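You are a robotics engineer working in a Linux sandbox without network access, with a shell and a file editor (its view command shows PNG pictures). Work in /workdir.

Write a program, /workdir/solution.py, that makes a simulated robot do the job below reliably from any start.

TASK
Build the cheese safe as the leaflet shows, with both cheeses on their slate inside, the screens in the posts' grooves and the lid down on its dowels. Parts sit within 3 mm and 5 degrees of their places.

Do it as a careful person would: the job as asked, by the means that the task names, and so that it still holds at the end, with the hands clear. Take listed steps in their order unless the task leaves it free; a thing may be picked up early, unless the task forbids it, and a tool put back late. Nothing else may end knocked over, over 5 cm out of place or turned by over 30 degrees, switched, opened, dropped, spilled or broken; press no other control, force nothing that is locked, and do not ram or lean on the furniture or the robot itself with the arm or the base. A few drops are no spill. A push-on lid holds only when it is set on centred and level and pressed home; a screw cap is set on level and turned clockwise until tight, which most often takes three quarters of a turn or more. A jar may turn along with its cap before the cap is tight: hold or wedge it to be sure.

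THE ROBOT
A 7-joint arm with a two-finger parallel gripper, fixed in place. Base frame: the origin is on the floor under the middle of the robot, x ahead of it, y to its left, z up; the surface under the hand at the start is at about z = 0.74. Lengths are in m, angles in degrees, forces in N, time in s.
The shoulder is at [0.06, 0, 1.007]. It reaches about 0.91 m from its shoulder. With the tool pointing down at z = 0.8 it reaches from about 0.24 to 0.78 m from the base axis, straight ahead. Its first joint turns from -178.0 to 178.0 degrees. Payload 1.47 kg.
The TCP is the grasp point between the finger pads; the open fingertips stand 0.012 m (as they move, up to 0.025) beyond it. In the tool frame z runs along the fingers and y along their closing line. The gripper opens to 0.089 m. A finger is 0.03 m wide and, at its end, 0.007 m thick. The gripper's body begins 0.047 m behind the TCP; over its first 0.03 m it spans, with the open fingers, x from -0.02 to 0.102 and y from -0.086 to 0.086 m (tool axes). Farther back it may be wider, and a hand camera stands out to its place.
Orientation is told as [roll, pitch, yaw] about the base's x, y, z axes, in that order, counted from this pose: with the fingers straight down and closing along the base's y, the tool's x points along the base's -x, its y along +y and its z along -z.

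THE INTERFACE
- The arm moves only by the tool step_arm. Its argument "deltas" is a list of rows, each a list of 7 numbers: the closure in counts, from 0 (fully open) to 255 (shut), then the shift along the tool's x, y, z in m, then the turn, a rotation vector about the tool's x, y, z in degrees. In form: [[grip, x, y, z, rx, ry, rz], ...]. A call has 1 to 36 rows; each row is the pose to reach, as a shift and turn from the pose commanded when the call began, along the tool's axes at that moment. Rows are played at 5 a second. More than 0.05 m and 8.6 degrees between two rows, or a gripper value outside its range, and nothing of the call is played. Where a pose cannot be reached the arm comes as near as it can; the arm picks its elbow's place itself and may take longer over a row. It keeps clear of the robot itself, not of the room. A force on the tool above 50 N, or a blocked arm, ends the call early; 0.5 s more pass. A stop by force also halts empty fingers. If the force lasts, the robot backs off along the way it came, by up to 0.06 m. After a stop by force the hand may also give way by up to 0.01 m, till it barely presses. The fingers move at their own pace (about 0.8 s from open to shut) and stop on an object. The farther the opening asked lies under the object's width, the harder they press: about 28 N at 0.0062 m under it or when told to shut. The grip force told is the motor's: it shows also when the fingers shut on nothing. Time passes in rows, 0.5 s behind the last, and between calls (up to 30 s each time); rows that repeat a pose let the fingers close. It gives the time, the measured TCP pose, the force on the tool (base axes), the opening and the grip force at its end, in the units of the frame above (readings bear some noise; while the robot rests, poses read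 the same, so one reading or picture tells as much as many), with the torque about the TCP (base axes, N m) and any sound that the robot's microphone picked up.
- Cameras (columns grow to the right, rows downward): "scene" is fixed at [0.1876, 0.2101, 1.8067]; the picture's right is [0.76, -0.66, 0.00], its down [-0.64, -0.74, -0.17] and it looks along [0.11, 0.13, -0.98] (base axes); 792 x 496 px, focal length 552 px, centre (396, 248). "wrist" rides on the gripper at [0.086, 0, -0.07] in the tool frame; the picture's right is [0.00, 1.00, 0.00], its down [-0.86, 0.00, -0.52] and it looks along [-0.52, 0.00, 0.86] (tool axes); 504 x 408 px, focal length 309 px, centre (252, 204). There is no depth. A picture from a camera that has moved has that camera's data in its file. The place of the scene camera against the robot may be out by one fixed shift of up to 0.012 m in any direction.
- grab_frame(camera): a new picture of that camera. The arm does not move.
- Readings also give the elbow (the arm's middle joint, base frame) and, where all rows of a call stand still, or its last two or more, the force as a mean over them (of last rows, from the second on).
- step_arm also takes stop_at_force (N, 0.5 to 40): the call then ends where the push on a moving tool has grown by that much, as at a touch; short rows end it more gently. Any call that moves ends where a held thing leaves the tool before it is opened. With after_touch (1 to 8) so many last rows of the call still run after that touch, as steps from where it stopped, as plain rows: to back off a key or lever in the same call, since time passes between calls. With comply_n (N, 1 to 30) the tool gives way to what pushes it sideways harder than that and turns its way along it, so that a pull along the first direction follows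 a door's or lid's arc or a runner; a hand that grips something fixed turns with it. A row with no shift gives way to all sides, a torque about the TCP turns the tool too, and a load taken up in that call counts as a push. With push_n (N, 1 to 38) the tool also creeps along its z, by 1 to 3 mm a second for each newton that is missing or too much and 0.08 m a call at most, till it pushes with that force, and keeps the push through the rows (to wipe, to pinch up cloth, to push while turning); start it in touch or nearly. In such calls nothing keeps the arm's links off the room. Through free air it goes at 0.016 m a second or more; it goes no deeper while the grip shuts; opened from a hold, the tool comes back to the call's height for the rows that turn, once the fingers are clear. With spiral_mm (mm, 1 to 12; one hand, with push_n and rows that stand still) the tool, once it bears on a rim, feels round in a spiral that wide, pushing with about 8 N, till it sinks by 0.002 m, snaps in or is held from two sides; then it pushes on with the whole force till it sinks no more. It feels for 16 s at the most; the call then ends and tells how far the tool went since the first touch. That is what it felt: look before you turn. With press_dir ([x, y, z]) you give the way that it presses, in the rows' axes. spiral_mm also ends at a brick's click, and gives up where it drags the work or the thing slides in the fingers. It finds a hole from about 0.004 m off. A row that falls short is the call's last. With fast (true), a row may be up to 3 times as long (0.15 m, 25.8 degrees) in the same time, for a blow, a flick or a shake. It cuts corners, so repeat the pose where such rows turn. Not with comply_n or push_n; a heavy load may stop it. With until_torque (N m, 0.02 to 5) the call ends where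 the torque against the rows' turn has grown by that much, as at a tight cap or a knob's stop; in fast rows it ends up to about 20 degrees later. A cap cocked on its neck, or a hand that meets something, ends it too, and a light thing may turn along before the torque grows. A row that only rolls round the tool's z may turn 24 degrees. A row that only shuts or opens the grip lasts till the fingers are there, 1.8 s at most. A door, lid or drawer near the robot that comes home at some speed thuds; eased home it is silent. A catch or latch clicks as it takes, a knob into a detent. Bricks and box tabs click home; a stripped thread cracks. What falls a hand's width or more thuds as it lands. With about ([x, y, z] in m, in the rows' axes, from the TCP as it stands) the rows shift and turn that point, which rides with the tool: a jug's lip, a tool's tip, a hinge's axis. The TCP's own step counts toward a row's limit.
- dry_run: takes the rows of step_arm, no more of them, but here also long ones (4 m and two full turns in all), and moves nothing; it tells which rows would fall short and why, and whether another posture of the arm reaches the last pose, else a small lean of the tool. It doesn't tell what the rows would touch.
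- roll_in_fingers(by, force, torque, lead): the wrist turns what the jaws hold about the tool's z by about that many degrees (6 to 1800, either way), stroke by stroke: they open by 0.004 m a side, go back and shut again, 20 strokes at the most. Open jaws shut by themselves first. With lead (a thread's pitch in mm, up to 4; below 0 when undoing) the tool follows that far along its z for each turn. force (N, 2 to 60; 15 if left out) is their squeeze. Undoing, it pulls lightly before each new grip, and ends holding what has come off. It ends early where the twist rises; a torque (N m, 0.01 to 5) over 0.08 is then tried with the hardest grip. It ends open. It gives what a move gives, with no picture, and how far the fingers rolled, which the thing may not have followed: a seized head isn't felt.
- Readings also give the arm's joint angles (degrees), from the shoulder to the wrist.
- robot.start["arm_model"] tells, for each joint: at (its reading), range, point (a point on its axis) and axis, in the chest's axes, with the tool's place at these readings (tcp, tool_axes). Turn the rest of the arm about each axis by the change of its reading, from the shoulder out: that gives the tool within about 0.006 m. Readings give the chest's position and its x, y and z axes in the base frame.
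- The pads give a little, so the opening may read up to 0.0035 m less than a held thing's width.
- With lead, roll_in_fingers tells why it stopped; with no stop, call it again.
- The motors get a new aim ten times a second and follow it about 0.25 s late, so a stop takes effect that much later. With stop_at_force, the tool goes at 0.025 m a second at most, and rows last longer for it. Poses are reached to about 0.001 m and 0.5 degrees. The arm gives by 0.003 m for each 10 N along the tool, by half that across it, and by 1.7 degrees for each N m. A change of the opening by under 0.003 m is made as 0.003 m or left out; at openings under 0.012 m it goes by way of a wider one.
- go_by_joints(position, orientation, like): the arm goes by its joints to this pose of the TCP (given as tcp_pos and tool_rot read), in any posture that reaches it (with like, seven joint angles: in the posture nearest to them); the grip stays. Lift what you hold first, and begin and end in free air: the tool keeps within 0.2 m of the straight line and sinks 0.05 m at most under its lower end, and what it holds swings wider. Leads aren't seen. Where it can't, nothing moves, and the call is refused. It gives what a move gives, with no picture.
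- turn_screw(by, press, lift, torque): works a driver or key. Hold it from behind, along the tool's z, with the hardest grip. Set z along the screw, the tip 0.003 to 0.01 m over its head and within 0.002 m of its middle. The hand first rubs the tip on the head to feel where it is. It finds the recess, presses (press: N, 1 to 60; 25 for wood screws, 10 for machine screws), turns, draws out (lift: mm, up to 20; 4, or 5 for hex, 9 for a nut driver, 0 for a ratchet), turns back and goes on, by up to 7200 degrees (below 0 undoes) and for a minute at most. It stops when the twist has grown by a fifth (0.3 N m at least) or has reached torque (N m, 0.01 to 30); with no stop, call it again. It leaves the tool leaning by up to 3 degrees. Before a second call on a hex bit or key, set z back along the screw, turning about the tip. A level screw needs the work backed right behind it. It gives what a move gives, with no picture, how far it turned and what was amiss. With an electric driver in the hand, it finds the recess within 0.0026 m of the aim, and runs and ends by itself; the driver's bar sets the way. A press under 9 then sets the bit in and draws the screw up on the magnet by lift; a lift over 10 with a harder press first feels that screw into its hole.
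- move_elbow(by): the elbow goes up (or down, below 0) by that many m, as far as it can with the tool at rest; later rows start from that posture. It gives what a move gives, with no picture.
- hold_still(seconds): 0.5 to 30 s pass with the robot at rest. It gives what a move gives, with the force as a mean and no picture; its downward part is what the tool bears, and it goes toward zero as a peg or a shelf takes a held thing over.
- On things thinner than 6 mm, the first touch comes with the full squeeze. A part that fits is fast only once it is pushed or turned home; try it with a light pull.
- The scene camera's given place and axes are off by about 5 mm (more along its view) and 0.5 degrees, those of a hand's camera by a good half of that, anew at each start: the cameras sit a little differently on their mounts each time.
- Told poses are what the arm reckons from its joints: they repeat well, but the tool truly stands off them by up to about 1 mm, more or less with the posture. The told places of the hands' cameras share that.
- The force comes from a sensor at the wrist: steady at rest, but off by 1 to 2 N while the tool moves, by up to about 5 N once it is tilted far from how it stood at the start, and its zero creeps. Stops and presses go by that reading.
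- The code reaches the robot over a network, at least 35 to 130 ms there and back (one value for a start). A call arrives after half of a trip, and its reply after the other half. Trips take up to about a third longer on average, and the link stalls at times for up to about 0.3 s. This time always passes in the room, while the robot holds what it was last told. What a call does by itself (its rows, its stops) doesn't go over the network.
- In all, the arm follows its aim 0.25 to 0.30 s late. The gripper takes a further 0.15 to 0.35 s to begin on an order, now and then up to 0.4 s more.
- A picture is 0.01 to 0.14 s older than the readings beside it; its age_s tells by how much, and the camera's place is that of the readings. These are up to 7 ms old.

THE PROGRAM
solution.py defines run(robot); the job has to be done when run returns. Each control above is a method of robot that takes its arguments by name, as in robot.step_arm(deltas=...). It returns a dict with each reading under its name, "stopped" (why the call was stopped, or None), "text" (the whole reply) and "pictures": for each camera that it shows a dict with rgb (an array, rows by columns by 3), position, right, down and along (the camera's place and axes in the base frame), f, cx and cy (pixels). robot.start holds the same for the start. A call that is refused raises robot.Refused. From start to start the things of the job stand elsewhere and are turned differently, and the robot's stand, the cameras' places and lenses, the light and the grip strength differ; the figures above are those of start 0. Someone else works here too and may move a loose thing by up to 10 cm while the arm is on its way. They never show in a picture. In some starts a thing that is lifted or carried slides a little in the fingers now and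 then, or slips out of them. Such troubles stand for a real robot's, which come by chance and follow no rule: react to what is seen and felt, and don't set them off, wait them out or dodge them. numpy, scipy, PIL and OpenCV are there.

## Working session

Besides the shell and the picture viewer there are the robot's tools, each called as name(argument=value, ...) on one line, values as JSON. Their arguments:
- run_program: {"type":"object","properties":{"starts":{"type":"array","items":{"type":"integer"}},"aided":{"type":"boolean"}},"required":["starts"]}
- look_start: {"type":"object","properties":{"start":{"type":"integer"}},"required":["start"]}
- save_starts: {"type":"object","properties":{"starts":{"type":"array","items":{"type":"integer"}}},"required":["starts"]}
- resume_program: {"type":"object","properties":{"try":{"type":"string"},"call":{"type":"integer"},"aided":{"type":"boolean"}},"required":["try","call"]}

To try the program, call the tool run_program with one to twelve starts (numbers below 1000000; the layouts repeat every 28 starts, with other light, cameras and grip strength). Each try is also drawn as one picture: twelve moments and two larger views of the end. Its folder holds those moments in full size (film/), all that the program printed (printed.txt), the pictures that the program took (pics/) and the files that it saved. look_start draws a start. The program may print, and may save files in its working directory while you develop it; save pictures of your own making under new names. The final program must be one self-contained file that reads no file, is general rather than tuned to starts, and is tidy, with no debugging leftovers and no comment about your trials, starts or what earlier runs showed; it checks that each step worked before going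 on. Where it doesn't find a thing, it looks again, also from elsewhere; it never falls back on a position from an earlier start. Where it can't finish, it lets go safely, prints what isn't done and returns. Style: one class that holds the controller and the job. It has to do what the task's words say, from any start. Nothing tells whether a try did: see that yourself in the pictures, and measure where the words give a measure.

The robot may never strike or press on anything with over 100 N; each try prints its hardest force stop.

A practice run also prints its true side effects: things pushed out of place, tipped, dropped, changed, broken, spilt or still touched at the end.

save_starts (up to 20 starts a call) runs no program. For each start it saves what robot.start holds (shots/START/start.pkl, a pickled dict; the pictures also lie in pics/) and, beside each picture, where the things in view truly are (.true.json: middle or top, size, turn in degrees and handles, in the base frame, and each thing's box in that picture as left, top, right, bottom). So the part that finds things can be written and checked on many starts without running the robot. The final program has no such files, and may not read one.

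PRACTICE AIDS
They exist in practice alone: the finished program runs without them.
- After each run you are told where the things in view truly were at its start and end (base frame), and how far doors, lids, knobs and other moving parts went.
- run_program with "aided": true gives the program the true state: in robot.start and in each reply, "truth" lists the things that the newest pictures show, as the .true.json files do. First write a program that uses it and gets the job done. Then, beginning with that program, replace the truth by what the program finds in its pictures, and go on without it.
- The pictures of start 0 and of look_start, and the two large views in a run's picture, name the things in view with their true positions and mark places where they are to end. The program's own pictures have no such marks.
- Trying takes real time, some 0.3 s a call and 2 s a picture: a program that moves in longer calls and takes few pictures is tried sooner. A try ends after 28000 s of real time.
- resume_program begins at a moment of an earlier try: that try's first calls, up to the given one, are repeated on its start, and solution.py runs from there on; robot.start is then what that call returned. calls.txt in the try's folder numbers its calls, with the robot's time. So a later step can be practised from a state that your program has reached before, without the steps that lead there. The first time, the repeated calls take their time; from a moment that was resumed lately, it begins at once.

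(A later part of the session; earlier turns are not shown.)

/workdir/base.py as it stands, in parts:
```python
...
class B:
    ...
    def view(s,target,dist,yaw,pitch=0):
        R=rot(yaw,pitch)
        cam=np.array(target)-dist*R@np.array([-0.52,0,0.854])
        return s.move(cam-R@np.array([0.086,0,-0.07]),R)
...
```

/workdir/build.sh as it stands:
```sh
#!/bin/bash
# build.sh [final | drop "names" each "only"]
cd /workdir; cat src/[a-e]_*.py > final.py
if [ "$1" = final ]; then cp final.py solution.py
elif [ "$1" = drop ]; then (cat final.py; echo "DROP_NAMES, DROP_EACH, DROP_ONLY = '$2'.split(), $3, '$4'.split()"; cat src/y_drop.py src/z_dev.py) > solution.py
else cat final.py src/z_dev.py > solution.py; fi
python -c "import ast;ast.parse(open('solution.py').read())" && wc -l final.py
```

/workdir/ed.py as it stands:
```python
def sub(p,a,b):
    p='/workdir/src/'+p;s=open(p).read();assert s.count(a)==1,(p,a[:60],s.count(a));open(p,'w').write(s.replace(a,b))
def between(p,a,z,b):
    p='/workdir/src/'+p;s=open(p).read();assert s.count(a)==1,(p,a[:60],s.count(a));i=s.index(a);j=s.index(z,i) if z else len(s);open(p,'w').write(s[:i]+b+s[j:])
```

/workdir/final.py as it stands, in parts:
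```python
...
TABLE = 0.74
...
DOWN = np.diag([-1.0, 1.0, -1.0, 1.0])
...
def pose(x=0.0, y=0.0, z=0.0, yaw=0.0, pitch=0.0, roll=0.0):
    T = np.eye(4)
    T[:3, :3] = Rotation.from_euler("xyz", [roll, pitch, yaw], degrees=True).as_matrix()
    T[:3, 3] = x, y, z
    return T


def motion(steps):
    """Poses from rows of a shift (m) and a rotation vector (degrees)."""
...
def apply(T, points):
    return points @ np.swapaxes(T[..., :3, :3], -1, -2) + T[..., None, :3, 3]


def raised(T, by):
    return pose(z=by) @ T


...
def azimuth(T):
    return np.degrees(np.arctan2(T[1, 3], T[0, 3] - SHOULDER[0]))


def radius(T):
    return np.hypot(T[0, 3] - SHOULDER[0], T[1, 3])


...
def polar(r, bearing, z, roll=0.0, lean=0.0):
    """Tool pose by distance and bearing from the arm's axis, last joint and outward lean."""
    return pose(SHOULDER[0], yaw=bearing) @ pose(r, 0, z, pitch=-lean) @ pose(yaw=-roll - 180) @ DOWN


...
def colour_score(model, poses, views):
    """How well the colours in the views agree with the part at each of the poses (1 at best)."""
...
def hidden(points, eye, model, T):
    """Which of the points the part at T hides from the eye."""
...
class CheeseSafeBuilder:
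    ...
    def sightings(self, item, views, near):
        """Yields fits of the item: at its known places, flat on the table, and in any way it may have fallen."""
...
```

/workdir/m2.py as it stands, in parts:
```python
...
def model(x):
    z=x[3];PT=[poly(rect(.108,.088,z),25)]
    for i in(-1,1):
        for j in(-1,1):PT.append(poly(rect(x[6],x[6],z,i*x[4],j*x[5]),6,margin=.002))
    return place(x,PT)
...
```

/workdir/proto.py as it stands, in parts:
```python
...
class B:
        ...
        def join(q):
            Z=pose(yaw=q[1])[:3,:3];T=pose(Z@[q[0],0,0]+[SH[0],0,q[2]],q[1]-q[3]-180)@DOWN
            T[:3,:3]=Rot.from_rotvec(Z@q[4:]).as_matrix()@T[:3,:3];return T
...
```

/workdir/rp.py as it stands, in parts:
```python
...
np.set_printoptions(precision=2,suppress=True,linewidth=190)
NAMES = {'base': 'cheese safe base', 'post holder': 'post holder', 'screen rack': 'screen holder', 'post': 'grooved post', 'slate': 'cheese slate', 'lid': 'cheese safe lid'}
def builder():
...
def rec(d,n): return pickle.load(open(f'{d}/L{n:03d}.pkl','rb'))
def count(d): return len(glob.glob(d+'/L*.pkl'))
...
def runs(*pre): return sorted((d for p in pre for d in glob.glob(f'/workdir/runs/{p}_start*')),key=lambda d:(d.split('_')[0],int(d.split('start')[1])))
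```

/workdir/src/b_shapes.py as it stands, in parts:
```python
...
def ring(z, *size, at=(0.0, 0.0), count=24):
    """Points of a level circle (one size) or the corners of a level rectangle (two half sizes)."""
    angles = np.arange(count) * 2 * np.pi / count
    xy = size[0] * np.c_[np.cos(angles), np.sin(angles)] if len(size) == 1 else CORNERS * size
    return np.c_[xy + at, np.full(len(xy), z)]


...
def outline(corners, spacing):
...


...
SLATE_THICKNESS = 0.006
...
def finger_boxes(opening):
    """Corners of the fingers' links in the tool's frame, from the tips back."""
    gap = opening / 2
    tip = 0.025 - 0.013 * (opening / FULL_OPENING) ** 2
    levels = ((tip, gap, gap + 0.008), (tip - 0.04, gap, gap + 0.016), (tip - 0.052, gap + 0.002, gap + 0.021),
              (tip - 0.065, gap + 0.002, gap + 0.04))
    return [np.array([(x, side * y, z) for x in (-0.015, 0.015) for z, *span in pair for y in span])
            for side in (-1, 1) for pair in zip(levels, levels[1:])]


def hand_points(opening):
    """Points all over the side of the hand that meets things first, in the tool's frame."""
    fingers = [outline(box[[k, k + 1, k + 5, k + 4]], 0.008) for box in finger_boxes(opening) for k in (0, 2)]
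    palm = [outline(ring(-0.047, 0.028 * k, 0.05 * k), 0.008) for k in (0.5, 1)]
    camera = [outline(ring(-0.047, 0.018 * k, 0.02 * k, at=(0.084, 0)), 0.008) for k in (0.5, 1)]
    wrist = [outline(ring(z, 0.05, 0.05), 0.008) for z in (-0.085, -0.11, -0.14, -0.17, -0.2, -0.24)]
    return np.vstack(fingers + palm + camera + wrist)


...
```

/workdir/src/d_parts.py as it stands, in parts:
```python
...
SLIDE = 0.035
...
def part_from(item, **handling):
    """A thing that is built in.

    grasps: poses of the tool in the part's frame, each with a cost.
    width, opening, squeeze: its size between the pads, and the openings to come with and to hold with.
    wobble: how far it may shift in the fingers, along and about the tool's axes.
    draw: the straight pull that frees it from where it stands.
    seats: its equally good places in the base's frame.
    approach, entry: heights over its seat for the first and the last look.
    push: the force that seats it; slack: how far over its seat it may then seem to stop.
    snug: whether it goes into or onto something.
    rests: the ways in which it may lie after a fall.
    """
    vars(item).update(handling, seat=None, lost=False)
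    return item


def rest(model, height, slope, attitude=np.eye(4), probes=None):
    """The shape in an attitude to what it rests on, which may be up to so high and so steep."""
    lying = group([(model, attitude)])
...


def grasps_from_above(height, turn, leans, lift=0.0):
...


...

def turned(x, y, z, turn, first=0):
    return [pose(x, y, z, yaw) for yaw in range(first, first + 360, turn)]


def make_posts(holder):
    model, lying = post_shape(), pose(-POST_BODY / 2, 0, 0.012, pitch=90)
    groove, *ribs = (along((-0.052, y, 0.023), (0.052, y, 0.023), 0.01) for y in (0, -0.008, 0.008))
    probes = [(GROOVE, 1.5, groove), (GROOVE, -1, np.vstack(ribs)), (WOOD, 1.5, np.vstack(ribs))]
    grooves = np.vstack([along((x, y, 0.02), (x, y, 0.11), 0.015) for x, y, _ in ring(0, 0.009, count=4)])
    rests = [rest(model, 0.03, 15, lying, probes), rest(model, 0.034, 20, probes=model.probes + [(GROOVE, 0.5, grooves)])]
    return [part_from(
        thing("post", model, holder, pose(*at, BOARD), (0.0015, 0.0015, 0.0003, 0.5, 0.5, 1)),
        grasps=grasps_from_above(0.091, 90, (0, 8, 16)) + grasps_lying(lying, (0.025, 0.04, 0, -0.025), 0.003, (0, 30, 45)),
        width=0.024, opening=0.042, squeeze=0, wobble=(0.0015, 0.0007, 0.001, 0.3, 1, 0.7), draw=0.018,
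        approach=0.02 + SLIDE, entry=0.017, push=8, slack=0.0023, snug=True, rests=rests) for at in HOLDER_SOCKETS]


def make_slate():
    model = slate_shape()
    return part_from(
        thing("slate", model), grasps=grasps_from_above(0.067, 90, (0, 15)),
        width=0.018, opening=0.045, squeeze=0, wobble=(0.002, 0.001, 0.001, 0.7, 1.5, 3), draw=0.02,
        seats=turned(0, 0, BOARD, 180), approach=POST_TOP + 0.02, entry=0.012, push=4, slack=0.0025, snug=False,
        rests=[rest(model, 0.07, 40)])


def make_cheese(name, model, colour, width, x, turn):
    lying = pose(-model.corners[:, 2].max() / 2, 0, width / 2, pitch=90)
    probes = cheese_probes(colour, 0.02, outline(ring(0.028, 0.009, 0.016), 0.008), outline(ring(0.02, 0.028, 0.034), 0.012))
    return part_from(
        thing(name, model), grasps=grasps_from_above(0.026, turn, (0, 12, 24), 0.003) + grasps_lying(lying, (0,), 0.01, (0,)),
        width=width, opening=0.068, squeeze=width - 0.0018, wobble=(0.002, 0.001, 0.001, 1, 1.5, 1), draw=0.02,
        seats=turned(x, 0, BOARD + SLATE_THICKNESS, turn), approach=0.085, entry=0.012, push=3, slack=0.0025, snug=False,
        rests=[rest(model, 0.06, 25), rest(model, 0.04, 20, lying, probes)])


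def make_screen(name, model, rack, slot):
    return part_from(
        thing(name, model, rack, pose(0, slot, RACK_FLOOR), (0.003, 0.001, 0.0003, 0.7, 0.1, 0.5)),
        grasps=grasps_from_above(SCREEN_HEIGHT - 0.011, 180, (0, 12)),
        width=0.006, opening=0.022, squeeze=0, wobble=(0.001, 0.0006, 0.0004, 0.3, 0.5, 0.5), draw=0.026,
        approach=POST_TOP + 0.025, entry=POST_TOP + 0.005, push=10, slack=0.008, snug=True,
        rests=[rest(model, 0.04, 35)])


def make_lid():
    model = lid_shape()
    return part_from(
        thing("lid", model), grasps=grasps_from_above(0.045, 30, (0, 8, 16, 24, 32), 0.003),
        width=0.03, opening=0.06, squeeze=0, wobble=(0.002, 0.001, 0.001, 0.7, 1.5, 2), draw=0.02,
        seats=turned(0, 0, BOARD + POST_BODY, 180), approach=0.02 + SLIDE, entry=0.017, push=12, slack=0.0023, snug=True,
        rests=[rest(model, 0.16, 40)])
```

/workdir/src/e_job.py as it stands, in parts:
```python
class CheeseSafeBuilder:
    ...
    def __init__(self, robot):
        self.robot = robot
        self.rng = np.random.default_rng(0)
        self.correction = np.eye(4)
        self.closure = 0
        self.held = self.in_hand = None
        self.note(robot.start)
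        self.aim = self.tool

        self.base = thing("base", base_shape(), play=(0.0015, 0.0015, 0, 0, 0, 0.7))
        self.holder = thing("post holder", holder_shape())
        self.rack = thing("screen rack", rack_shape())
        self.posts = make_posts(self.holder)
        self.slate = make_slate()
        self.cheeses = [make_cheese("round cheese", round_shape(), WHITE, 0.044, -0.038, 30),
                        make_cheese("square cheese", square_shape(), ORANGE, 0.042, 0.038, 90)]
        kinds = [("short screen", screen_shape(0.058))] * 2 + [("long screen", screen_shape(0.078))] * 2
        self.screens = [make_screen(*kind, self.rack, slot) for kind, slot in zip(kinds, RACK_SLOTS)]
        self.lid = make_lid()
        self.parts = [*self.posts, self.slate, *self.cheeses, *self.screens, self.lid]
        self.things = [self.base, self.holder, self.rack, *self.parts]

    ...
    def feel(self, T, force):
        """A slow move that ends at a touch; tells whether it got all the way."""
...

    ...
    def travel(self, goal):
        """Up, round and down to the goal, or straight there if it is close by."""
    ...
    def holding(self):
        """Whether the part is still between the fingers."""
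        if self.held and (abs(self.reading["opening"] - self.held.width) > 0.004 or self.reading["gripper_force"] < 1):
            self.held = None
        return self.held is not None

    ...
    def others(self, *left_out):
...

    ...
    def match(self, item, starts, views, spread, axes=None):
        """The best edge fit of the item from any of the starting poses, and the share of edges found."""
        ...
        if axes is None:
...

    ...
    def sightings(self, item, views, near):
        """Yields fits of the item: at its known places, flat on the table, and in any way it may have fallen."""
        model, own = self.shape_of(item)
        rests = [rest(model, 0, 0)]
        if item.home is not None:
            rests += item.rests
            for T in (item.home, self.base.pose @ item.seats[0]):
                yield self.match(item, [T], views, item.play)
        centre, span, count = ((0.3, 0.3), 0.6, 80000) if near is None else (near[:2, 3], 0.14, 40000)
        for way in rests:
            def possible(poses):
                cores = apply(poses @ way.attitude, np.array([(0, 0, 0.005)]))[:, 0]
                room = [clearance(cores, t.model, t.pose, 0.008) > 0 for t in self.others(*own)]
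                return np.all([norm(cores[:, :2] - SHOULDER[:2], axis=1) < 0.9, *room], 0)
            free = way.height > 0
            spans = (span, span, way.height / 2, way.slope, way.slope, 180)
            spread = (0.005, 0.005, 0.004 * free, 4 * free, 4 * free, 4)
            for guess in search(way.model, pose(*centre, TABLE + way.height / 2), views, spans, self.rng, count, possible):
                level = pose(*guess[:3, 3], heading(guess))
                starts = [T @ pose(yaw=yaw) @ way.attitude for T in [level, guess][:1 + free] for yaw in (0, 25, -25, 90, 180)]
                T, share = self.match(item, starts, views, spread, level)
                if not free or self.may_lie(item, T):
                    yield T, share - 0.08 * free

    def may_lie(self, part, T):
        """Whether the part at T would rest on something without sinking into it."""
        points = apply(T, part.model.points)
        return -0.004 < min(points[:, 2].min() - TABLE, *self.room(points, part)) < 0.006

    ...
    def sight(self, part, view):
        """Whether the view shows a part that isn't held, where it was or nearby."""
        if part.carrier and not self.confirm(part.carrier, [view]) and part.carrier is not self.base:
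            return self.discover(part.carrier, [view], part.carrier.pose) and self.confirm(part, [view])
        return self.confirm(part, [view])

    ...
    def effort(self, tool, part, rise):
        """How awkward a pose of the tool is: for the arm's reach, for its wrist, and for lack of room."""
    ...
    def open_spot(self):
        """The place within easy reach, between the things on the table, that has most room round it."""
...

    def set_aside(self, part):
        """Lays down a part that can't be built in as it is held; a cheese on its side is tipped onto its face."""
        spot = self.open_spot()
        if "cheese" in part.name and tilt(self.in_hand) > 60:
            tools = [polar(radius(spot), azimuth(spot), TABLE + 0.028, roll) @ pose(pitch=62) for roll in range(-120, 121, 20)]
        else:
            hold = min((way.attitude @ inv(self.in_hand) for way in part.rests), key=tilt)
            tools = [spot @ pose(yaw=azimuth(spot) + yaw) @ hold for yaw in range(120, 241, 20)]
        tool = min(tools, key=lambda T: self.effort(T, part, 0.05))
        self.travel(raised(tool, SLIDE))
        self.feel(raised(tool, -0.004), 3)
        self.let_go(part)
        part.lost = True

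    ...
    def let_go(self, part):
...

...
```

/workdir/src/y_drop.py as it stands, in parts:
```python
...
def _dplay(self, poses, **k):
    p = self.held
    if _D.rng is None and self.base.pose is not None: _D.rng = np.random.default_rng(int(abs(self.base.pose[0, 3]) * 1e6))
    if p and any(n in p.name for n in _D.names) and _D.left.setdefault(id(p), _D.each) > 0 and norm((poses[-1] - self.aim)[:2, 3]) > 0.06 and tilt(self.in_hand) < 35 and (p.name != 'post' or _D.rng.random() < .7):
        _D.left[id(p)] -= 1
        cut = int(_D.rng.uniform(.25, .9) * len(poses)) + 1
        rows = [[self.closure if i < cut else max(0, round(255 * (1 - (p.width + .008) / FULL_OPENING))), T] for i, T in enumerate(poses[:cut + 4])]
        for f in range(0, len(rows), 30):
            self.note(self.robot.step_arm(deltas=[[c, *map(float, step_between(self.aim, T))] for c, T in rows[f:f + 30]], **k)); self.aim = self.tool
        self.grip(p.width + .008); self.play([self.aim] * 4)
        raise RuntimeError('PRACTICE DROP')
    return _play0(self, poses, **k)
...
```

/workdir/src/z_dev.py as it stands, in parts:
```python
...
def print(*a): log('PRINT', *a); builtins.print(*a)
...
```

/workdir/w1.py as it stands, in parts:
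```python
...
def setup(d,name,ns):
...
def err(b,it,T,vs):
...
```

```bash
cd /workdir && python - <<'EOF'
from ed import *
sub('b_shapes.py','gap + 0.002, gap + 0.04))','gap + 0.002, gap + 0.044))')
sub('b_shapes.py','wrist = [outline(ring(z, 0.05, 0.05), 0.008) for z in','wrist = [ring(z, 0.06, count=48) for z in')
sub('d_parts.py','''def turned(''','''def grasps_by_edge(half_x, half_y, thickness):
    """Pinches on the edges of a plate, for when it has fallen over."""
    return [(pose(z=thickness / 2, yaw=yaw) @ pose(0, half - 0.004, roll=-90) @ pose(pitch=lean) @ pose(yaw=flip) @ DOWN, 3)
            for yaw, half in zip(range(0, 360, 90), (half_y, half_x) * 2) for lean in (0, -25, 25) for flip in (0, 180)]


def plate_rests(model, half_x, half_y, height):
    """A plate may lie the right way up, or stand on an edge and lean either way."""
    return [rest(model, height, 40), rest(model, 0.05, 50, pose(z=half_y - 0.02, roll=100)),
            rest(model, 0.06, 50, pose(z=half_x - 0.03, pitch=100))]


def turned(''')
sub('d_parts.py','grasps=grasps_from_above(0.067, 90, (0, 15)),\n        width=0.018,','grasps=grasps_from_above(0.067, 90, (0, 15)) + grasps_by_edge(0.068, 0.047, SLATE_THICKNESS),\n        widths=(0.018, SLATE_THICKNESS),')
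sub('d_parts.py','rests=[rest(model, 0.07, 40)])','rests=plate_rests(model, 0.068, 0.047, 0.07))')
sub('d_parts.py','(0, 8, 16, 24, 32), 0.003),\n        width=0.03,','(0, 8, 16, 24, 32), 0.003) + grasps_by_edge(0.108, 0.088, 0.01),\n        widths=(0.03, 0.01),')
sub('d_parts.py','rests=[rest(model, 0.16, 40)])','rests=plate_rests(model, 0.108, 0.088, 0.16))')
sub('d_parts.py','width=0.024,','widths=(0.024,),');sub('d_parts.py','width=width,','widths=(width,),');sub('d_parts.py','width=0.006,','widths=(0.006,),')
sub('d_parts.py','width, opening, squeeze: its size between','widths, opening, squeeze: its sizes between')
sub('e_job.py','''        if self.held and (abs(self.reading["opening"] - self.held.width) > 0.004 or self.reading["gripper_force"] < 1):
''','''        opening, force = self.reading["opening"], self.reading["gripper_force"]
        if self.held and (force < 1 or all(abs(opening - width) > 0.004 for width in self.held.widths)):
''')
between('e_job.py','    def set_aside(self, part):','        self.travel(raised(tool, SLIDE))','''    def set_aside(self, part):
        """Lays down a part that can't be built in as it is held, tipping it toward the way it is best taken."""
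        up = (self.in_hand @ inv(part.rests[0].attitude))[:3, 2]
        angle = min(62, np.degrees(np.arccos(np.clip(-up[2], -1, 1))))
        axis = np.cross(-up if up[0] < -0.8 else up, (0, 0, -1))
        tip = motion(np.r_[0, 0, 0, angle * axis / (norm(axis) + 1e-9)])
        points = np.vstack([hand_points(part.opening), apply(self.in_hand, part.model.corners)])
        spot, height = self.open_spot(), TABLE + apply(tip, points)[:, 2].max()
        tool = min((polar(radius(spot), azimuth(spot), height, roll) @ tip for roll in range(-120, 121, 20)),
                   key=lambda T: self.effort(T, part, 0.05))
''')
sub('e_job.py','''        self.feel(raised(tool, -0.004), 3)
        self.let_go(part)''','''        self.feel(raised(tool, 0.001), 3)
        self.let_go(part)''')
sub('e_job.py','''        """Whether the view shows a part that isn't held, where it was or nearby."""
''','''        """Whether the view agrees with a part that isn't held being about where it was."""
        points, eye = apply(part.pose, part.model.points), view.camera[:3, 3]
        if not part.carrier and np.any([hidden(points, eye, t.model, t.pose) for t in self.others(part)], 0).mean() > 0.5:
            return True
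''')
EOF
python w1.py 020 2>&1 | tail -50
```

```text
/020_start0 slate [44, 45, 46] ([0.29, 0.243, 0.769], 134, 51.0) from [107.9 135.3 191.3]
    -> False [107.9 135.3 191.3] tilt 0 17s
/020_start1 slate [39, 40, 41] ([0.306, 0.475, 0.785], 121, -8.0) from [ 27.5 -28.5 175.8]
    -> True [ -7.8 -55.2  32.4] tilt 59 15s
020_start24 slate [40, 41, 42] ([0.372, 0.337, 0.795], 0, 12.0) from [-24.8  68.3 147.6]
    -> True [0.1 0.  0.3] tilt 0 5s
020_start24 round cheese [56, 57, 58] ([0.533, 0.008, 0.755], 0, -171.0) from [-51.8 -48.    0.5]
    -> True [-0.4  0.1  0.5] tilt 0 1s
020_start24 round cheese [62, 63, 64] ([0.313, 0.398, 0.781], 0, -117.0) from [-3.8 -4.8 84.2]
    -> True [-0.9 -0.6  0.9] tilt 0 0s
020_start24 square cheese [73, 74, 75] ([0.457, 0.242, 0.753], 0, -62.0) from [-21.9  75.1 184. ]
    -> True [ 0.  -0.9 -0.4] tilt 0 1s
020_start25 slate [41, 42, 43] ([0.463, 0.216, 0.775], 0, -28.0) from [ -1.4  39.  185. ]
    -> True [0.4 0.2 0.5] tilt 0 1s
020_start25 round cheese [55, 56, 57] ([0.423, 0.493, 0.781], 0, 135.0) from [-10.2  -1.5 110.7]
    -> True [ 1.2 -0.5  1.3] tilt 0 0s
020_start25 square cheese [66, 67, 68] ([0.484, 0.322, 0.753], 0, -90.0) from [-73.2  94.  184.1]
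    -> True [ 0.4 -0.3 -0.4] tilt 0 1s
020_start26 slate [40, 41, 42] ([0.418, 0.487, 0.795], 0, -49.0) from [ -3.3  -0.  149. ]
    -> True [-0.2 -0.3 -0.2] tilt 0 0s
020_start26 round cheese [54, 55, 56] ([0.446, 0.47, 0.781], 0, -76.0) from [ -7.  -12.7  84.9]
    -> True [-0.1 -0.4  0.7] tilt 0 0s
020_start26 square cheese [65, 66, 67] ([0.467, 0.333, 0.761], 90, -74.0) from [-37.2 116.  176.2]
    -> True [-0.2 -0.7  0.1] tilt 89 10s
020_start27 slate [40, 41, 42] ([0.486, 0.113, 0.787], 8, -31.0) from [-10.8  49.3 173.4]
    -> True [ 0.6  0.8 -0.2] tilt 8 5s
020_start27 round cheese [54, 55, 56] ([0.401, 0.199, 0.781], 160, -89.0) from [  7.5  11.7 158.6]
    -> True [-0.6  0.3  1. ] tilt 16 3s
020_start27 square cheese [121, 122, 123] ([0.544, 0.032, 0.753], 0, -166.0) from [-10.5 110.9 183.9]
    -> True [ 0.3  0.7 -0.4] tilt 0 1s
```

```bash
cd /workdir && cat > w3.py <<'EOF'
from w1 import *
for d,ns,near in (('runs/020_start1',[39,40,41],1),('runs/020_start1',range(42,49),0),('runs/020_start0',range(47,54),0),('runs/020_start0',[44,45,46],1)):
    b,it,vs=setup(d,'slate',list(ns));t0=time.time();print(d,ns)
    for T,q in b.sightings(it,vs,it.pose if near else None):
        print(f'     q={q:.2f} col={colour_score(it.model,T[None],vs)[0]:.2f} z {T[2,2]:.2f} low {apply(T,it.model.corners)[:,2].min():.3f}',err(b,it,T,vs)[0],round(time.time()-t0))
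EOF
python w3.py; python - <<'EOF'
from rp import *
print([t for t in rec('runs/020_start1',40)['truth'] if 'slate' in t['name']])
EOF
```

```text
runs/020_start1 [39, 40, 41]
     q=0.03 col=0.24 z 1.00 low 0.740 [  78.2 -221.5   -9.6] 0
     q=0.11 col=0.52 z 1.00 low 0.760 [12.5  5.8 10.5] 0
     q=0.61 col=0.78 z 0.52 low 0.759 [ -7.8 -55.2  32.4] 9
     q=0.34 col=0.68 z -0.52 low 0.760 [-19.5  13.5  17.1] 13
runs/020_start1 range(42, 49)
     q=0.07 col=0.17 z 1.00 low 0.740 [  79.5 -219.7   -9.4] 0
     q=0.22 col=0.52 z 1.00 low 0.760 [14.2  7.  10.6] 0
     q=0.40 col=0.54 z 1.00 low 0.740 [-149.1 -538.6   -9.5] 2
     q=0.67 col=0.53 z 1.00 low 0.740 [-189.4 -327.9   -9.5] 5
     q=0.39 col=0.49 z 1.00 low 0.740 [-401.8 -345.2   -9.5] 7
     q=0.16 col=0.61 z 1.00 low 0.800 [-9.4  7.  54.4] 13
     q=0.21 col=0.65 z 0.96 low 0.757 [22.8  4.6 27.1] 17
     q=0.70 col=0.78 z -0.50 low 0.758 [ 0.2  0.9 -0.8] 20
runs/020_start0 range(47, 54)
     q=0.04 col=0.18 z 1.00 low 0.740 [145.6 -99.1   6.6] 0
     q=0.09 col=0.36 z 1.00 low 0.760 [ 90.2 167.2  26.5] 0
     q=0.23 col=0.58 z 1.00 low 0.740 [10.5 17.6  6.5] 3
     q=0.66 col=0.54 z 1.00 low 0.740 [-174.6  -95.3    6.5] 6
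     q=0.42 col=0.49 z 1.00 low 0.740 [-388.1 -105.4    6.5] 8
     q=0.60 col=0.85 z -0.68 low 0.739 [ 0.3 -0.2  1.2] 24
     q=0.35 col=0.68 z -0.78 low 0.743 [-3.4  3.6  6. ] 28
     q=0.90 col=0.86 z -0.68 low 0.741 [-0.4  0.4  0.9] 31
     q=0.21 col=0.27 z -0.16 low 0.739 [24.6 34.6 34.8] 34
     q=0.90 col=0.86 z -0.68 low 0.740 [-0.4  0.3  0.8] 38
runs/020_start0 [44, 45, 46]
     q=0.12 col=0.43 z 1.00 low 0.740 [145.3 -98.3   6.5] 0
     q=0.08 col=0.36 z 1.00 low 0.760 [ 92.5 169.9  26.6] 0
     q=0.25 col=0.48 z 1.00 low 0.740 [-3.  -1.9  6.5] 1
     q=0.25 col=0.48 z 1.00 low 0.740 [-3.  -2.   6.5] 3
     q=0.26 col=0.47 z 1.00 low 0.740 [-2.9 -2.1  6.5] 4
     q=0.18 col=0.33 z 1.00 low 0.738 [-22.3  -8.6  10.6] 10
     q=0.36 col=0.77 z -0.76 low 0.738 [ 2.1  5.6 -0.7] 11
     q=0.11 col=0.35 z -0.12 low 0.762 [-4.2 38.7 42.2] 13
     q=0.17 col=0.42 z -0.26 low 0.742 [14.7 27.6 13.4] 14
[{'name': 'cheese slate', 'centre': [0.306, 0.475, 0.785], 'size': [0.136, 0.094, 0.071], 'yaw': -8.0, 'tilt': 121, 'foot_top_z': [0.726, 0.843]}]
```

```bash
cd /workdir && python - <<'EOF'
from ed import *
between('d_parts.py','def plate_rests','def turned(','''def plate_rests(model, height):
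    """A plate may lie the right way up, or stand on an edge and lean either way."""
    leans = [pose(**{axis: angle}) for angle in (128, 70) for axis in ("roll", "pitch")]
    return [rest(model, height, 40)] + [rest(model, 0.03, 30, raised(T, -apply(T, model.corners)[:, 2].min())) for T in leans]


''')
sub('d_parts.py','plate_rests(model, 0.068, 0.047, 0.07)','plate_rests(model, 0.07)')
sub('d_parts.py','plate_rests(model, 0.108, 0.088, 0.16)','plate_rests(model, 0.16)')
sub('e_job.py','''                T, share = self.match(item, starts, views, spread, level)
                if not free or self.may_lie(item, T):
                    yield T, share - 0.08 * free
''','''                T, share = self.match(item, starts, views, spread, level)
                if free:
                    T, share = self.match(item, [T, T @ pose(z=0.007, roll=180)], views, spread, level)
                if not free or self.may_lie(item, T):
                    colour = colour_score(way.model, (T @ inv(way.attitude))[None], views)[0]
                    yield T, share - 0.08 * free - max(0.0, 0.7 - colour)
''')
sub('e_job.py','spans = (span, span, way.height / 2,','spans = (span, span, way.height / 2 + 0.005 * free,')
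EOF
python w3.py; cat u5.py
```

```text
runs/020_start1 [39, 40, 41]
     q=0.03 col=0.24 z 1.00 low 0.740 [  78.2 -221.5   -9.6] 0
     q=0.11 col=0.52 z 1.00 low 0.760 [12.5  5.8 10.5] 0
     q=0.90 col=0.82 z -0.52 low 0.759 [-0.1 -0.2 -1.3] 7
     q=0.30 col=0.70 z -0.52 low 0.758 [52.  -7.1 -1.8] 9
     q=0.33 col=0.72 z -0.52 low 0.760 [21.5  7.8 17.3] 12
     q=0.34 col=0.72 z -0.52 low 0.760 [21.5  7.8 17.3] 13
     q=0.32 col=0.68 z -0.52 low 0.760 [-19.6  13.5  17. ] 15
     q=0.90 col=0.82 z -0.52 low 0.759 [-0.1 -0.2 -1.3] 16
runs/020_start1 range(42, 49)
     q=0.07 col=0.17 z 1.00 low 0.740 [  79.5 -219.7   -9.4] 0
     q=0.22 col=0.52 z 1.00 low 0.760 [14.2  7.  10.6] 0
     q=0.24 col=0.54 z 1.00 low 0.740 [-149.1 -538.6   -9.5] 2
     q=0.51 col=0.53 z 1.00 low 0.740 [-189.4 -327.9   -9.5] 4
     q=0.18 col=0.49 z 1.00 low 0.740 [-401.8 -345.2   -9.5] 6
     q=0.88 col=0.77 z -0.52 low 0.760 [-0.1 -0.2 -0.5] 19
     q=0.88 col=0.77 z -0.52 low 0.760 [-0.1 -0.2 -0.5] 22
     q=0.88 col=0.77 z -0.52 low 0.760 [-0.1 -0.2 -0.5] 25
     q=0.41 col=0.74 z -0.52 low 0.760 [21.9  8.  17.9] 32
     q=0.41 col=0.73 z -0.52 low 0.760 [21.9  8.  18. ] 35
     q=0.88 col=0.77 z -0.52 low 0.760 [-0.1 -0.2 -0.5] 39
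     q=0.88 col=0.77 z -0.52 low 0.760 [-0.1 -0.2 -0.5] 42
     q=0.07 col=0.56 z -0.43 low 0.763 [  5.5 -44.3  29. ] 52
runs/020_start0 range(47, 54)
     q=0.04 col=0.18 z 1.00 low 0.740 [145.6 -99.1   6.6] 0
     q=0.09 col=0.36 z 1.00 low 0.760 [ 90.2 167.2  26.5] 0
     q=0.11 col=0.58 z 1.00 low 0.740 [10.5 17.6  6.5] 3
     q=0.49 col=0.54 z 1.00 low 0.740 [-174.6  -95.3    6.5] 5
     q=0.21 col=0.49 z 1.00 low 0.740 [-388.1 -105.4    6.5] 7
     q=0.90 col=0.86 z -0.68 low 0.740 [-0.5  0.3  0.7] 20
     q=0.90 col=0.86 z -0.68 low 0.740 [-0.4  0.3  0.8] 30
     q=-0.01 col=0.37 z -0.54 low 0.755 [33.2 23.  28.2] 33
     q=0.90 col=0.86 z -0.68 low 0.740 [-0.4  0.3  0.8] 36
     q=0.10 col=0.51 z 0.33 low 0.737 [-115.6 -188.8   24.2] 41
     q=0.90 col=0.86 z -0.68 low 0.740 [-0.4  0.3  0.8] 48
runs/020_start0 [44, 45, 46]
     q=0.12 col=0.43 z 1.00 low 0.740 [145.3 -98.3   6.5] 0
     q=0.08 col=0.36 z 1.00 low 0.760 [ 92.5 169.9  26.6] 0
     q=0.03 col=0.48 z 1.00 low 0.740 [-3.  -1.9  6.5] 1
     q=0.03 col=0.48 z 1.00 low 0.740 [-3.  -2.   6.5] 3
     q=0.03 col=0.47 z 1.00 low 0.740 [-2.9 -2.1  6.5] 4
     q=0.89 col=0.90 z -0.69 low 0.740 [-1.1  0.1  0.1] 17
     q=0.89 col=0.90 z -0.69 low 0.740 [-1.2  0.1  0. ] 19
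     q=0.88 col=0.90 z -0.69 low 0.740 [-1.1  0.1  0.1] 21
from rp import *
import rp
K=CheeseSafeBuilder;_m=K.match
def m(s,*a):
    r=_m(s,*a);s.qs.append(round(r[1],2));return r
K.match=m
for d in runs(*sys.argv[1:]):
    t0=time.time();vs=[L(d,n) for n in (1,2,3,4,5)];al=vs+[L(d,n) for n in range(5,min(count(d),14))]; b=builder(); row=[]
    for it in (b.base,b.lid,b.rack,b.slate,b.holder,*b.cheeses):
        t=truths(al,it.name);b.qs=[]
        ok=b.discover(it,vs)
        m,_=b.shape_of(it)
        row.append(f"{it.name[-6:]} "+(f"c{colour_score(m,it.pose[None],vs)[0]:.2f} " if ok else 'NONE ')+f"q{b.qs}"+(f" e{distance(it.pose,tpose(t[0]))*1000:.0f}" if ok and t else ''))
    print(d[-7:],' | '.join(row),round(time.time()-t0),flush=True)
```

```bash
cd /workdir && sed -i 's/vs=\[L(d,n) for n in (1,2,3,4,5)\]/vs=[L(d,n) for n in (1,2,3,4,5)]/' u5.py && (python u5.py 018 > o1.txt & python u5.py 020 > o2.txt; wait); cat o1.txt o2.txt | sed 's/cheese/ch/g; s/n rack/rack/' | cut -c1-230
```

```text
start11 base c0.98 q[0.91] e1 | lid c1.02 q[0.94] e1 | rack c0.97 q[0.9] e2 | slate c1.02 q[0.94] e0 | holder c0.90 q[0.89] e1 | ch c1.02 q[0.97] e1 | ch c1.02 q[0.89] e2 32
start12 base c0.99 q[0.9] e0 | lid c1.02 q[0.97] e0 | rack c0.94 q[0.87] e1 | slate c1.02 q[0.96] e0 | holder c0.94 q[0.82] e1 | ch c1.01 q[0.87] e1 | ch c1.01 q[0.8] e0 36
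start13 base c0.99 q[0.91] e1 | lid c1.02 q[0.98] e1 | rack c0.97 q[0.87] e1 | slate c1.00 q[0.96] e1 | holder c0.95 q[0.84] e1 | ch c1.01 q[0.91] e2 | ch c1.02 q[0.92] e1 35
start14 base c0.99 q[0.97] e1 | lid c1.02 q[0.9] e1 | rack c0.91 q[0.84] e0 | slate c1.01 q[0.96] e1 | holder c0.94 q[0.85] e1 | ch c1.02 q[0.96] e1 | ch c1.02 q[0.82] e1 30
start15 base c1.00 q[0.91] e1 | lid c1.00 q[0.83] e1 | rack c1.00 q[0.81] e1 | slate c1.00 q[0.95] e0 | holder c0.94 q[0.84] e1 | ch c0.96 q[0.87] e1 | ch c1.02 q[0.77, 0.07, 0.08] e1 46
start16 base c0.97 q[0.96] e1 | lid c0.99 q[0.87] e1 | rack c0.97 q[0.89] e0 | slate c1.01 q[0.98] e0 | holder c0.94 q[0.9] e1 | ch c1.02 q[0.91] e1 | ch c1.03 q[0.87] e0 38
start17 base c0.99 q[0.96] e0 | lid c1.01 q[0.94] e1 | rack c1.00 q[0.89] e0 | slate c1.01 q[0.97] e1 | holder c0.92 q[0.83] e0 | ch c1.03 q[0.97] e0 | ch c1.02 q[0.91] e1 26
start18 base c0.99 q[0.91] e0 | lid c1.02 q[0.97] e1 | rack c0.96 q[0.88] e1 | slate c1.02 q[0.98] e0 | holder c0.94 q[0.86] e1 | ch c1.02 q[0.9] e0 | ch c1.00 q[0.71, 0.04, 0.06] e1 23
start19 base c1.00 q[0.9] e0 | lid c1.02 q[0.97] e1 | rack c0.98 q[0.89] e0 | slate c1.01 q[0.97] e0 | holder c0.94 q[0.81] e1 | ch c1.02 q[0.91] e0 | ch c1.02 q[0.92] e0 18
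start20 base c0.99 q[0.94] e1 | lid c1.02 q[0.96] e1 | rack c0.95 q[0.87] e1 | slate c1.01 q[0.97] e1 | holder c0.94 q[0.89] e0 | ch c1.02 q[0.92] e1 | ch c1.02 q[0.84] e2 18
start21 base c0.99 q[0.9] e0 | lid c1.00 q[0.94] e0 | rack c0.98 q[0.8, 0.63, 0.8] e0 | slate c1.02 q[0.96] e1 | holder c0.90 q[0.84] e0 | ch c1.03 q[0.97] e0 | ch c1.01 q[0.78, 0.05, 0.1] e1 30
start22 base c0.99 q[0.96] e0 | lid c1.02 q[0.97] e0 | rack c0.96 q[0.89] e0 | slate c1.02 q[0.96] e0 | holder c0.94 q[0.87] e0 | ch c1.02 q[0.95] e1 | ch c1.02 q[0.94] e1 22
_start0 base c1.00 q[0.9] e1 | lid c1.02 q[0.97] e1 | rack c0.94 q[0.88] e1 | slate c0.99 q[0.97] e1 | holder c0.94 q[0.85] e1 | ch c0.99 q[0.9] e1 | ch c1.01 q[0.85] e1 34
_start1 base c1.01 q[0.95] e0 | lid c1.03 q[0.92] e1 | rack c0.90 q[0.89] e0 | slate c1.01 q[0.97] e0 | holder c0.93 q[0.86] e1 | ch c1.01 q[0.89] e1 | ch c1.02 q[0.87] e1 37
start24 base c0.99 q[0.92] e0 | lid c1.02 q[0.98] e1 | rack c0.93 q[0.88] e1 | slate c1.01 q[0.97] e1 | holder c0.92 q[0.86] e1 | ch c1.01 q[0.92] e1 | ch c1.02 q[0.73, 0.19, 0.12] e1 43
start25 base c1.00 q[0.94] e1 | lid c1.02 q[0.97] e1 | rack c0.92 q[0.87] e1 | slate c1.02 q[0.94] e1 | holder c0.93 q[0.82] e1 | ch c1.03 q[0.97] e2 | ch c1.00 q[0.9] e1 36
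start26 base c1.01 q[0.92] e1 | lid c1.02 q[0.96] e1 | rack c0.96 q[0.87] e0 | slate c1.01 q[0.97] e0 | holder c0.89 q[0.85] e1 | ch c1.00 q[0.98] e1 | ch c0.97 q[0.85] e1 36
start27 base c0.99 q[0.94] e1 | lid c1.02 q[0.91] e2 | rack c1.00 q[0.86] e1 | slate c1.00 q[0.98] e1 | holder c0.95 q[0.79, 0.79, 0.79] e1 | ch c1.02 q[0.95] e1 | ch c1.01 q[0.88] e1 52
```

```bash
cd /workdir && sed -i 's/max(0.0, 0.7 - colour)/max(0.0, 0.75 - colour)/' src/e_job.py && sed -i 's/p\.width + /p.widths[0] + /g' src/y_drop.py && ./build.sh drop "slate cheese" 2 "post slate cheese" && cat > moves.py <<'EOF'
from rp import *
for d in runs(*sys.argv[1:]):
    last={};out=[]
    for n in range(1,count(d)+1):
        o=rec(d,n)
        for t in o['truth']:
            if t['name'] in('round cheese','square cheese','cheese slate','cheese safe lid','cheese safe base','post holder','screen holder') and not (o['held'] and o['held'] in t['name']):
                k=last.get(t['name'])
                if k is not None and norm(np.subtract(k,t['centre']))>.0025: out.append(f"L{n} {t['name'].replace('cheese','').strip()} {t['centre']} t{t['tilt']}")
                last[t['name']]=t['centre']
    print(d[-7:],'; '.join(out))
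EOF
```

```text
1319 final.py
```

run_program(starts=[0,1,2,3,4,5], aided=true)

```text
start 0: the program ran to its end; ended at 722 s after 373 calls; force stops 0; side effects: none; picture: runs/021_start0/film.png
truly, at the start (base frame, m): cheese safe base middle [0.383, 0.409, 0.75], turned 159.0 degrees; grooved post middle [0.017, 0.567, 0.818], turned -45.0 degrees; grooved post middle [0.058, 0.527, 0.818], turned -45.0 degrees; grooved post middle [0.099, 0.486, 0.818], turned -45.0 degrees; grooved post middle [0.14, 0.445, 0.818], turned -45.0 degrees; short screen middle [0.148, 0.592, 0.805], turned -48.0 degrees; short screen middle [0.178, 0.619, 0.805], turned -48.0 degrees; long screen middle [0.208, 0.645, 0.805], turned -48.0 degrees; long screen middle [0.237, 0.672, 0.805], turned -48.0 degrees; cheese slate middle [0.434, 0.145, 0.775], turned 33.0 degrees; round cheese middle [0.495, 0.008, 0.755], turned 113.0 degrees; square cheese middle [0.638, 0.083, 0.753], turned 57.0 degrees; cheese safe lid middle [0.599, 0.25, 0.762], turned -48.0 degrees; post holder middle [0.079, 0.506, 0.75], turned -45.0 degrees
truly, at the end (base frame, m): cheese safe base middle [0.383, 0.407, 0.75], turned 158.0 degrees; grooved post middle [0.279, 0.379, 0.818], turned -22.0 degrees; grooved post middle [0.437, 0.315, 0.818], turned -22.0 degrees; grooved post middle [0.329, 0.499, 0.818], turned -22.0 degrees; grooved post middle [0.486, 0.435, 0.818], turned -20.0 degrees; short screen middle [0.148, 0.592, 0.805], turned -48.0 degrees; short screen middle [0.178, 0.619, 0.805], turned -48.0 degrees; long screen middle [0.208, 0.645, 0.805], turned -48.0 degrees; long screen middle [0.237, 0.672, 0.805], turned -48.0 degrees; cheese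 slate middle [0.385, 0.407, 0.795], turned 158.0 degrees; round cheese middle [0.418, 0.392, 0.781], turned -4.0 degrees; square cheese middle [0.348, 0.421, 0.779], turned -22.0 degrees; cheese safe lid middle [0.6, 0.25, 0.762], turned -48.0 degrees; cheese safe leaflet middle [0.488, 0.685, 0.873], turned -53.0 degrees
slate: PRACTICE DROP; trying again
slate: PRACTICE DROP; trying again
round cheese: PRACTICE DROP; trying again
round cheese: PRACTICE DROP; trying again
square cheese: PRACTICE DROP; trying again
square cheese: PRACTICE DROP; trying again
The cheese safe is built.

start 1: the program ran to its end; ended at 689 s after 334 calls; force stops 0; side effects: none; picture: runs/021_start1/film.png
truly, at the start (base frame, m): cheese safe base middle [0.317, 0.478, 0.75], turned -125.0 degrees; grooved post middle [-0.016, 0.6, 0.818], turned -43.0 degrees; grooved post middle [0.027, 0.561, 0.818], turned -43.0 degrees; grooved post middle [0.069, 0.522, 0.818], turned -43.0 degrees; grooved post middle [0.112, 0.482, 0.818], turned -43.0 degrees; short screen middle [0.053, 0.669, 0.805], turned -32.0 degrees; short screen middle [0.074, 0.703, 0.805], turned -32.0 degrees; long screen middle [0.095, 0.737, 0.805], turned -32.0 degrees; long screen middle [0.116, 0.771, 0.805], turned -32.0 degrees; cheese slate middle [0.378, 0.25, 0.775], turned -52.0 degrees; round cheese middle [0.598, 0.195, 0.755], turned 156.0 degrees; square cheese middle [0.478, 0.13, 0.753], turned 72.0 degrees; cheese safe lid middle [0.524, 0.343, 0.762], turned -39.0 degrees; post holder middle [0.048, 0.541, 0.75], turned -43.0 degrees; screen holder middle [0.084, 0.72, 0.754], turned -32.0 degrees
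truly, at the end (base frame, m): cheese safe base middle [0.317, 0.48, 0.75], turned -126.0 degrees; grooved post middle [0.321, 0.373, 0.818], turned -35.0 degrees; grooved post middle [0.215, 0.449, 0.818], turned -35.0 degrees; grooved post middle [0.419, 0.512, 0.818], turned -36.0 degrees; grooved post middle [0.314, 0.587, 0.818], turned -125.0 degrees; short screen middle [0.052, 0.669, 0.805], turned -32.0 degrees; short screen middle [0.074, 0.703, 0.805], turned -32.0 degrees; long screen middle [0.095, 0.737, 0.805], turned -32.0 degrees; long screen middle [0.116, 0.771, 0.805], turned -32.0 degrees; cheese slate middle [0.318, 0.48, 0.795], turned 55.0 degrees; round cheese middle [0.34, 0.512, 0.781], turned -127.0 degrees; square cheese middle [0.295, 0.449, 0.779], turned 54.0 degrees; cheese safe lid middle [0.527, 0.343, 0.762], turned -39.0 degrees; cheese safe leaflet middle [0.498, 0.691, 0.873], turned -43.0 degrees; post holder middle [0.048, 0.541, 0.75], turned -43.0 degrees
slate: PRACTICE DROP; trying again
slate: PRACTICE DROP; trying again
round cheese: PRACTICE DROP; trying again
square cheese: PRACTICE DROP; trying again
The cheese safe is built.

start 2: the program ran to its end; ended at 673 s after 381 calls; force stops 0; side effects: none; picture: runs/021_start2/film.png
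truly, at the start (base frame, m): cheese safe base middle [0.446, 0.338, 0.75], turned -139.0 degrees; grooved post middle [0.162, 0.556, 0.818], turned -58.0 degrees; grooved post middle [0.193, 0.506, 0.818], turned -58.0 degrees; grooved post middle [0.224, 0.457, 0.818], turned -58.0 degrees; grooved post middle [0.254, 0.408, 0.818], turned -58.0 degrees; short screen middle [0.34, 0.542, 0.805], turned -33.0 degrees; short screen middle [0.362, 0.576, 0.805], turned -33.0 degrees; long screen middle [0.384, 0.609, 0.805], turned -33.0 degrees; long screen middle [0.406, 0.643, 0.805], turned -33.0 degrees; cheese slate middle [0.604, 0.166, 0.775], turned -45.0 degrees; round cheese middle [0.567, 0.022, 0.755], turned -171.0 degrees; square cheese middle [0.433, 0.121, 0.753], turned -83.0 degrees; cheese safe lid middle [0.816, 0.24, 0.762], turned -150.0 degrees; post holder middle [0.208, 0.482, 0.75], turned -58.0 degrees; screen holder middle [0.373, 0.593, 0.754], turned -33.0 degrees; cheese safe leaflet middle [0.71, 0.586, 0.873], turned -57.0 degrees
truly, at the end (base frame, m): cheese safe base middle [0.446, 0.338, 0.75], turned -139.0 degrees; grooved post middle [0.339, 0.33, 0.818], turned -49.0 degrees; grooved post middle [0.425, 0.233, 0.818], turned -49.0 degrees; grooved post middle [0.466, 0.443, 0.818], turned -48.0 degrees; grooved post middle [0.552, 0.345, 0.818], turned -48.0 degrees; short screen middle [0.341, 0.542, 0.805], turned -33.0 degrees; short screen middle [0.362, 0.576, 0.805], turned -33.0 degrees; long screen middle [0.384, 0.609, 0.805], turned -33.0 degrees; long screen middle [0.406, 0.643, 0.805], turned -33.0 degrees; cheese slate middle [0.446, 0.337, 0.795], turned 41.0 degrees; round cheese middle [0.475, 0.363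, 0.781], turned 130.0 degrees; square cheese middle [0.417, 0.312, 0.779], turned -49.0 degrees; cheese safe lid middle [0.816, 0.24, 0.762], turned -150.0 degrees; cheese safe leaflet middle [0.71, 0.586, 0.873], turned -57.0 degrees; screen holder middle [0.373, 0.593, 0.754], turned -33.0 degrees; post holder middle [0.208, 0.482, 0.75], turned -58.0 degrees
slate: PRACTICE DROP; trying again
slate: PRACTICE DROP; trying again
slate: the arm was stopped (stopped in row 6: the held thing left the tool; the commanded pose is now the measured one); trying again
round cheese: PRACTICE DROP; trying again
round cheese: PRACTICE DROP; trying again
square cheese: PRACTICE DROP; trying again
square cheese: PRACTICE DROP; trying again
The cheese safe is built.

start 3: the program ran to its end; ended at 487 s after 243 calls; force stops 0; side effects: none; picture: runs/021_start3/film.png
truly, at the start (base frame, m): cheese safe base middle [0.363, 0.437, 0.75], turned -108.0 degrees; grooved post middle [-0.001, 0.61, 0.818], turned -57.0 degrees; grooved post middle [0.031, 0.562, 0.818], turned -57.0 degrees; grooved post middle [0.062, 0.513, 0.818], turned -57.0 degrees; grooved post middle [0.094, 0.464, 0.818], turned -57.0 degrees; short screen middle [0.2, 0.617, 0.805], turned -44.0 degrees; short screen middle [0.228, 0.646, 0.805], turned -44.0 degrees; long screen middle [0.256, 0.675, 0.805], turned -44.0 degrees; long screen middle [0.284, 0.703, 0.805], turned -44.0 degrees; cheese slate middle [0.408, 0.133, 0.775], turned -58.0 degrees; round cheese middle [0.184, 0.304, 0.755], turned 130.0 degrees; square cheese middle [0.479, 0.011, 0.753], turned -21.0 degrees; cheese safe lid middle [0.592, 0.193, 0.762], turned -48.0 degrees; post holder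 middle [0.047, 0.537, 0.75], turned -57.0 degrees; screen holder middle [0.242, 0.66, 0.754], turned -44.0 degrees
truly, at the end (base frame, m): cheese safe base middle [0.393, 0.424, 0.75], turned -118.0 degrees; grooved post middle [0.282, 0.376, 0.822], turned -117.0 degrees; grooved post middle [0.411, 0.318, 0.818], turned -118.0 degrees; grooved post middle [0.376, 0.529, 0.818], turned -118.0 degrees; grooved post middle [0.49, 0.468, 0.818], turned -27.0 degrees; short screen middle [0.2, 0.617, 0.805], turned -44.0 degrees; short screen middle [0.228, 0.646, 0.805], turned -44.0 degrees; long screen middle [0.256, 0.675, 0.805], turned -44.0 degrees; cheese slate middle [0.36, 0.392, 0.795], turned 82.0 degrees; round cheese middle [0.184, 0.304, 0.755], turned 130.0 degrees; square cheese middle [0.479, 0.011, 0.753], turned -21.0 degrees; cheese safe lid middle [0.592, 0.193, 0.762], turned -48.0 degrees; cheese safe leaflet middle [0.535, 0.685, 0.873], turned -54.0 degrees; screen holder middle [0.242, 0.66, 0.754], turned -44.0 degrees; post holder middle [0.047, 0.537, 0.75], turned -57.0 degrees
slate: PRACTICE DROP; trying again
slate: PRACTICE DROP; trying again
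slate: it doesn't go home; trying again
slate: it isn't seen in the fingers; trying again
slate: it isn't seen in the fingers; trying again
slate: it isn't seen in the fingers; trying again
slate: it isn't seen in the fingers; trying again
slate: it isn't seen in the fingers; trying again
slate: it isn't seen in the fingers; trying again
Stopped: the slate won't go into its place.
Not done: slate, round cheese, square cheese, short screen, long screen, lid

start 4: the program ran to its end; ended at 551 s after 280 calls; force stops 0; side effects: none; picture: runs/021_start4/film.png
truly, at the start (base frame, m): cheese safe base middle [0.409, 0.398, 0.75], turned 145.0 degrees; grooved post middle [0.089, 0.619, 0.818], turned -40.0 degrees; grooved post middle [0.134, 0.582, 0.818], turned -40.0 degrees; grooved post middle [0.178, 0.545, 0.818], turned -40.0 degrees; grooved post middle [0.223, 0.508, 0.818], turned -40.0 degrees; short screen middle [0.256, 0.616, 0.805], turned -60.0 degrees; short screen middle [0.291, 0.636, 0.805], turned -60.0 degrees; long screen middle [0.326, 0.656, 0.805], turned -60.0 degrees; long screen middle [0.36, 0.676, 0.805], turned -60.0 degrees; cheese slate middle [0.417, 0.131, 0.775], turned -63.0 degrees; round cheese middle [0.323, 0.227, 0.755], turned 0.0 degrees; square cheese middle [0.516, -0.043, 0.753], turned -148.0 degrees; cheese safe lid middle [0.613, 0.206, 0.762], turned -51.0 degrees; post holder middle [0.156, 0.564, 0.75], turned -40.0 degrees; screen holder middle [0.308, 0.646, 0.754], turned -60.0 degrees
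truly, at the end (base frame, m): cheese safe base middle [0.411, 0.4, 0.75], turned 145.0 degrees; grooved post middle [0.304, 0.396, 0.818], turned -35.0 degrees; grooved post middle [0.443, 0.298, 0.818], turned -36.0 degrees; grooved post middle [0.379, 0.502, 0.818], turned -35.0 degrees; grooved post middle [0.517, 0.404, 0.818], turned -125.0 degrees; short screen middle [0.255, 0.626, 0.805], turned -59.0 degrees; short screen middle [0.294, 0.637, 0.805], turned -59.0 degrees; long screen middle [0.329, 0.658, 0.805], turned -59.0 degrees; long screen middle [0.363, 0.679, 0.805], turned -59.0 degrees; cheese slate middle [0.412, 0.4, 0.795], turned -35.0 degrees; round cheese middle [0.441, 0.378, 0.781], turned -41.0 degrees; square cheese middle [0.39, 0.366, 0.787], turned -148.0 degrees; cheese safe lid middle [0.613, 0.206, 0.762], turned -51.0 degrees; cheese safe leaflet middle [0.677, 0.505, 0.873], turned -59.0 degrees; screen holder middle [0.312, 0.648, 0.754], turned -59.0 degrees; post holder middle [0.156, 0.564, 0.75], turned -40.0 degrees
slate: PRACTICE DROP; trying again
slate: PRACTICE DROP; trying again
slate: the arm was stopped (stopped in row 3: the held thing left the tool; the commanded pose is now the measured one); trying again
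round cheese: PRACTICE DROP; trying again
square cheese: PRACTICE DROP; trying again
Stopped: the hand has no room to take the square cheese.
Not done: round cheese, square cheese, short screen, long screen, lid

start 5: the program ran to its end; ended at 618 s after 333 calls; force stops 0; side effects: none; picture: runs/021_start5/film.png
truly, at the start (base frame, m): cheese safe base middle [0.486, 0.437, 0.75], turned -89.0 degrees; grooved post middle [0.099, 0.559, 0.818], turned -33.0 degrees; grooved post middle [0.147, 0.527, 0.818], turned -33.0 degrees; grooved post middle [0.196, 0.495, 0.818], turned -33.0 degrees; grooved post middle [0.244, 0.463, 0.818], turned -33.0 degrees; short screen middle [0.269, 0.622, 0.805], turned -22.0 degrees; short screen middle [0.284, 0.659, 0.805], turned -22.0 degrees; long screen middle [0.299, 0.696, 0.805], turned -22.0 degrees; long screen middle [0.314, 0.733, 0.805], turned -22.0 degrees; cheese slate middle [0.553, 0.125, 0.775], turned -111.0 degrees; round cheese middle [0.416, 0.248, 0.755], turned 22.0 degrees; square cheese middle [0.668, 0.062, 0.753], turned 47.0 degrees; cheese safe lid middle [0.724, 0.232, 0.762], turned -40.0 degrees; post holder middle [0.172, 0.511, 0.75], turned -33.0 degrees; screen holder middle [0.292, 0.678, 0.754], turned -22.0 degrees
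truly, at the end (base frame, m): cheese safe base middle [0.482, 0.436, 0.75], turned -91.0 degrees; grooved post middle [0.416, 0.353, 0.818], turned -92.0 degrees; grooved post middle [0.546, 0.351, 0.818], turned -90.0 degrees; short screen middle [0.269, 0.622, 0.805], turned -22.0 degrees; short screen middle [0.284, 0.659, 0.805], turned -22.0 degrees; long screen middle [0.299, 0.696, 0.805], turned -22.0 degrees; long screen middle [0.314, 0.733, 0.805], turned -22.0 degrees; cheese slate middle [0.482, 0.437, 0.795], turned -91.0 degrees; round cheese middle [0.483, 0.475, 0.781], turned 35.0 degrees; square cheese middle [0.483, 0.398, 0.779], turned 90.0 degrees; cheese safe lid middle [0.724, 0.232, 0.762], turned -40.0 degrees; cheese safe leaflet middle [0.752, 0.589, 0.873], turned -45.0 degrees; post holder middle [0.172, 0.511, 0.75], turned -33.0 degrees; screen holder middle [0.292, 0.678, 0.754], turned -22.0 degrees
slate: PRACTICE DROP; trying again
round cheese: PRACTICE DROP; trying again
round cheese: PRACTICE DROP; trying again
square cheese: PRACTICE DROP; trying again
square cheese: PRACTICE DROP; trying again
The cheese safe is built.
```

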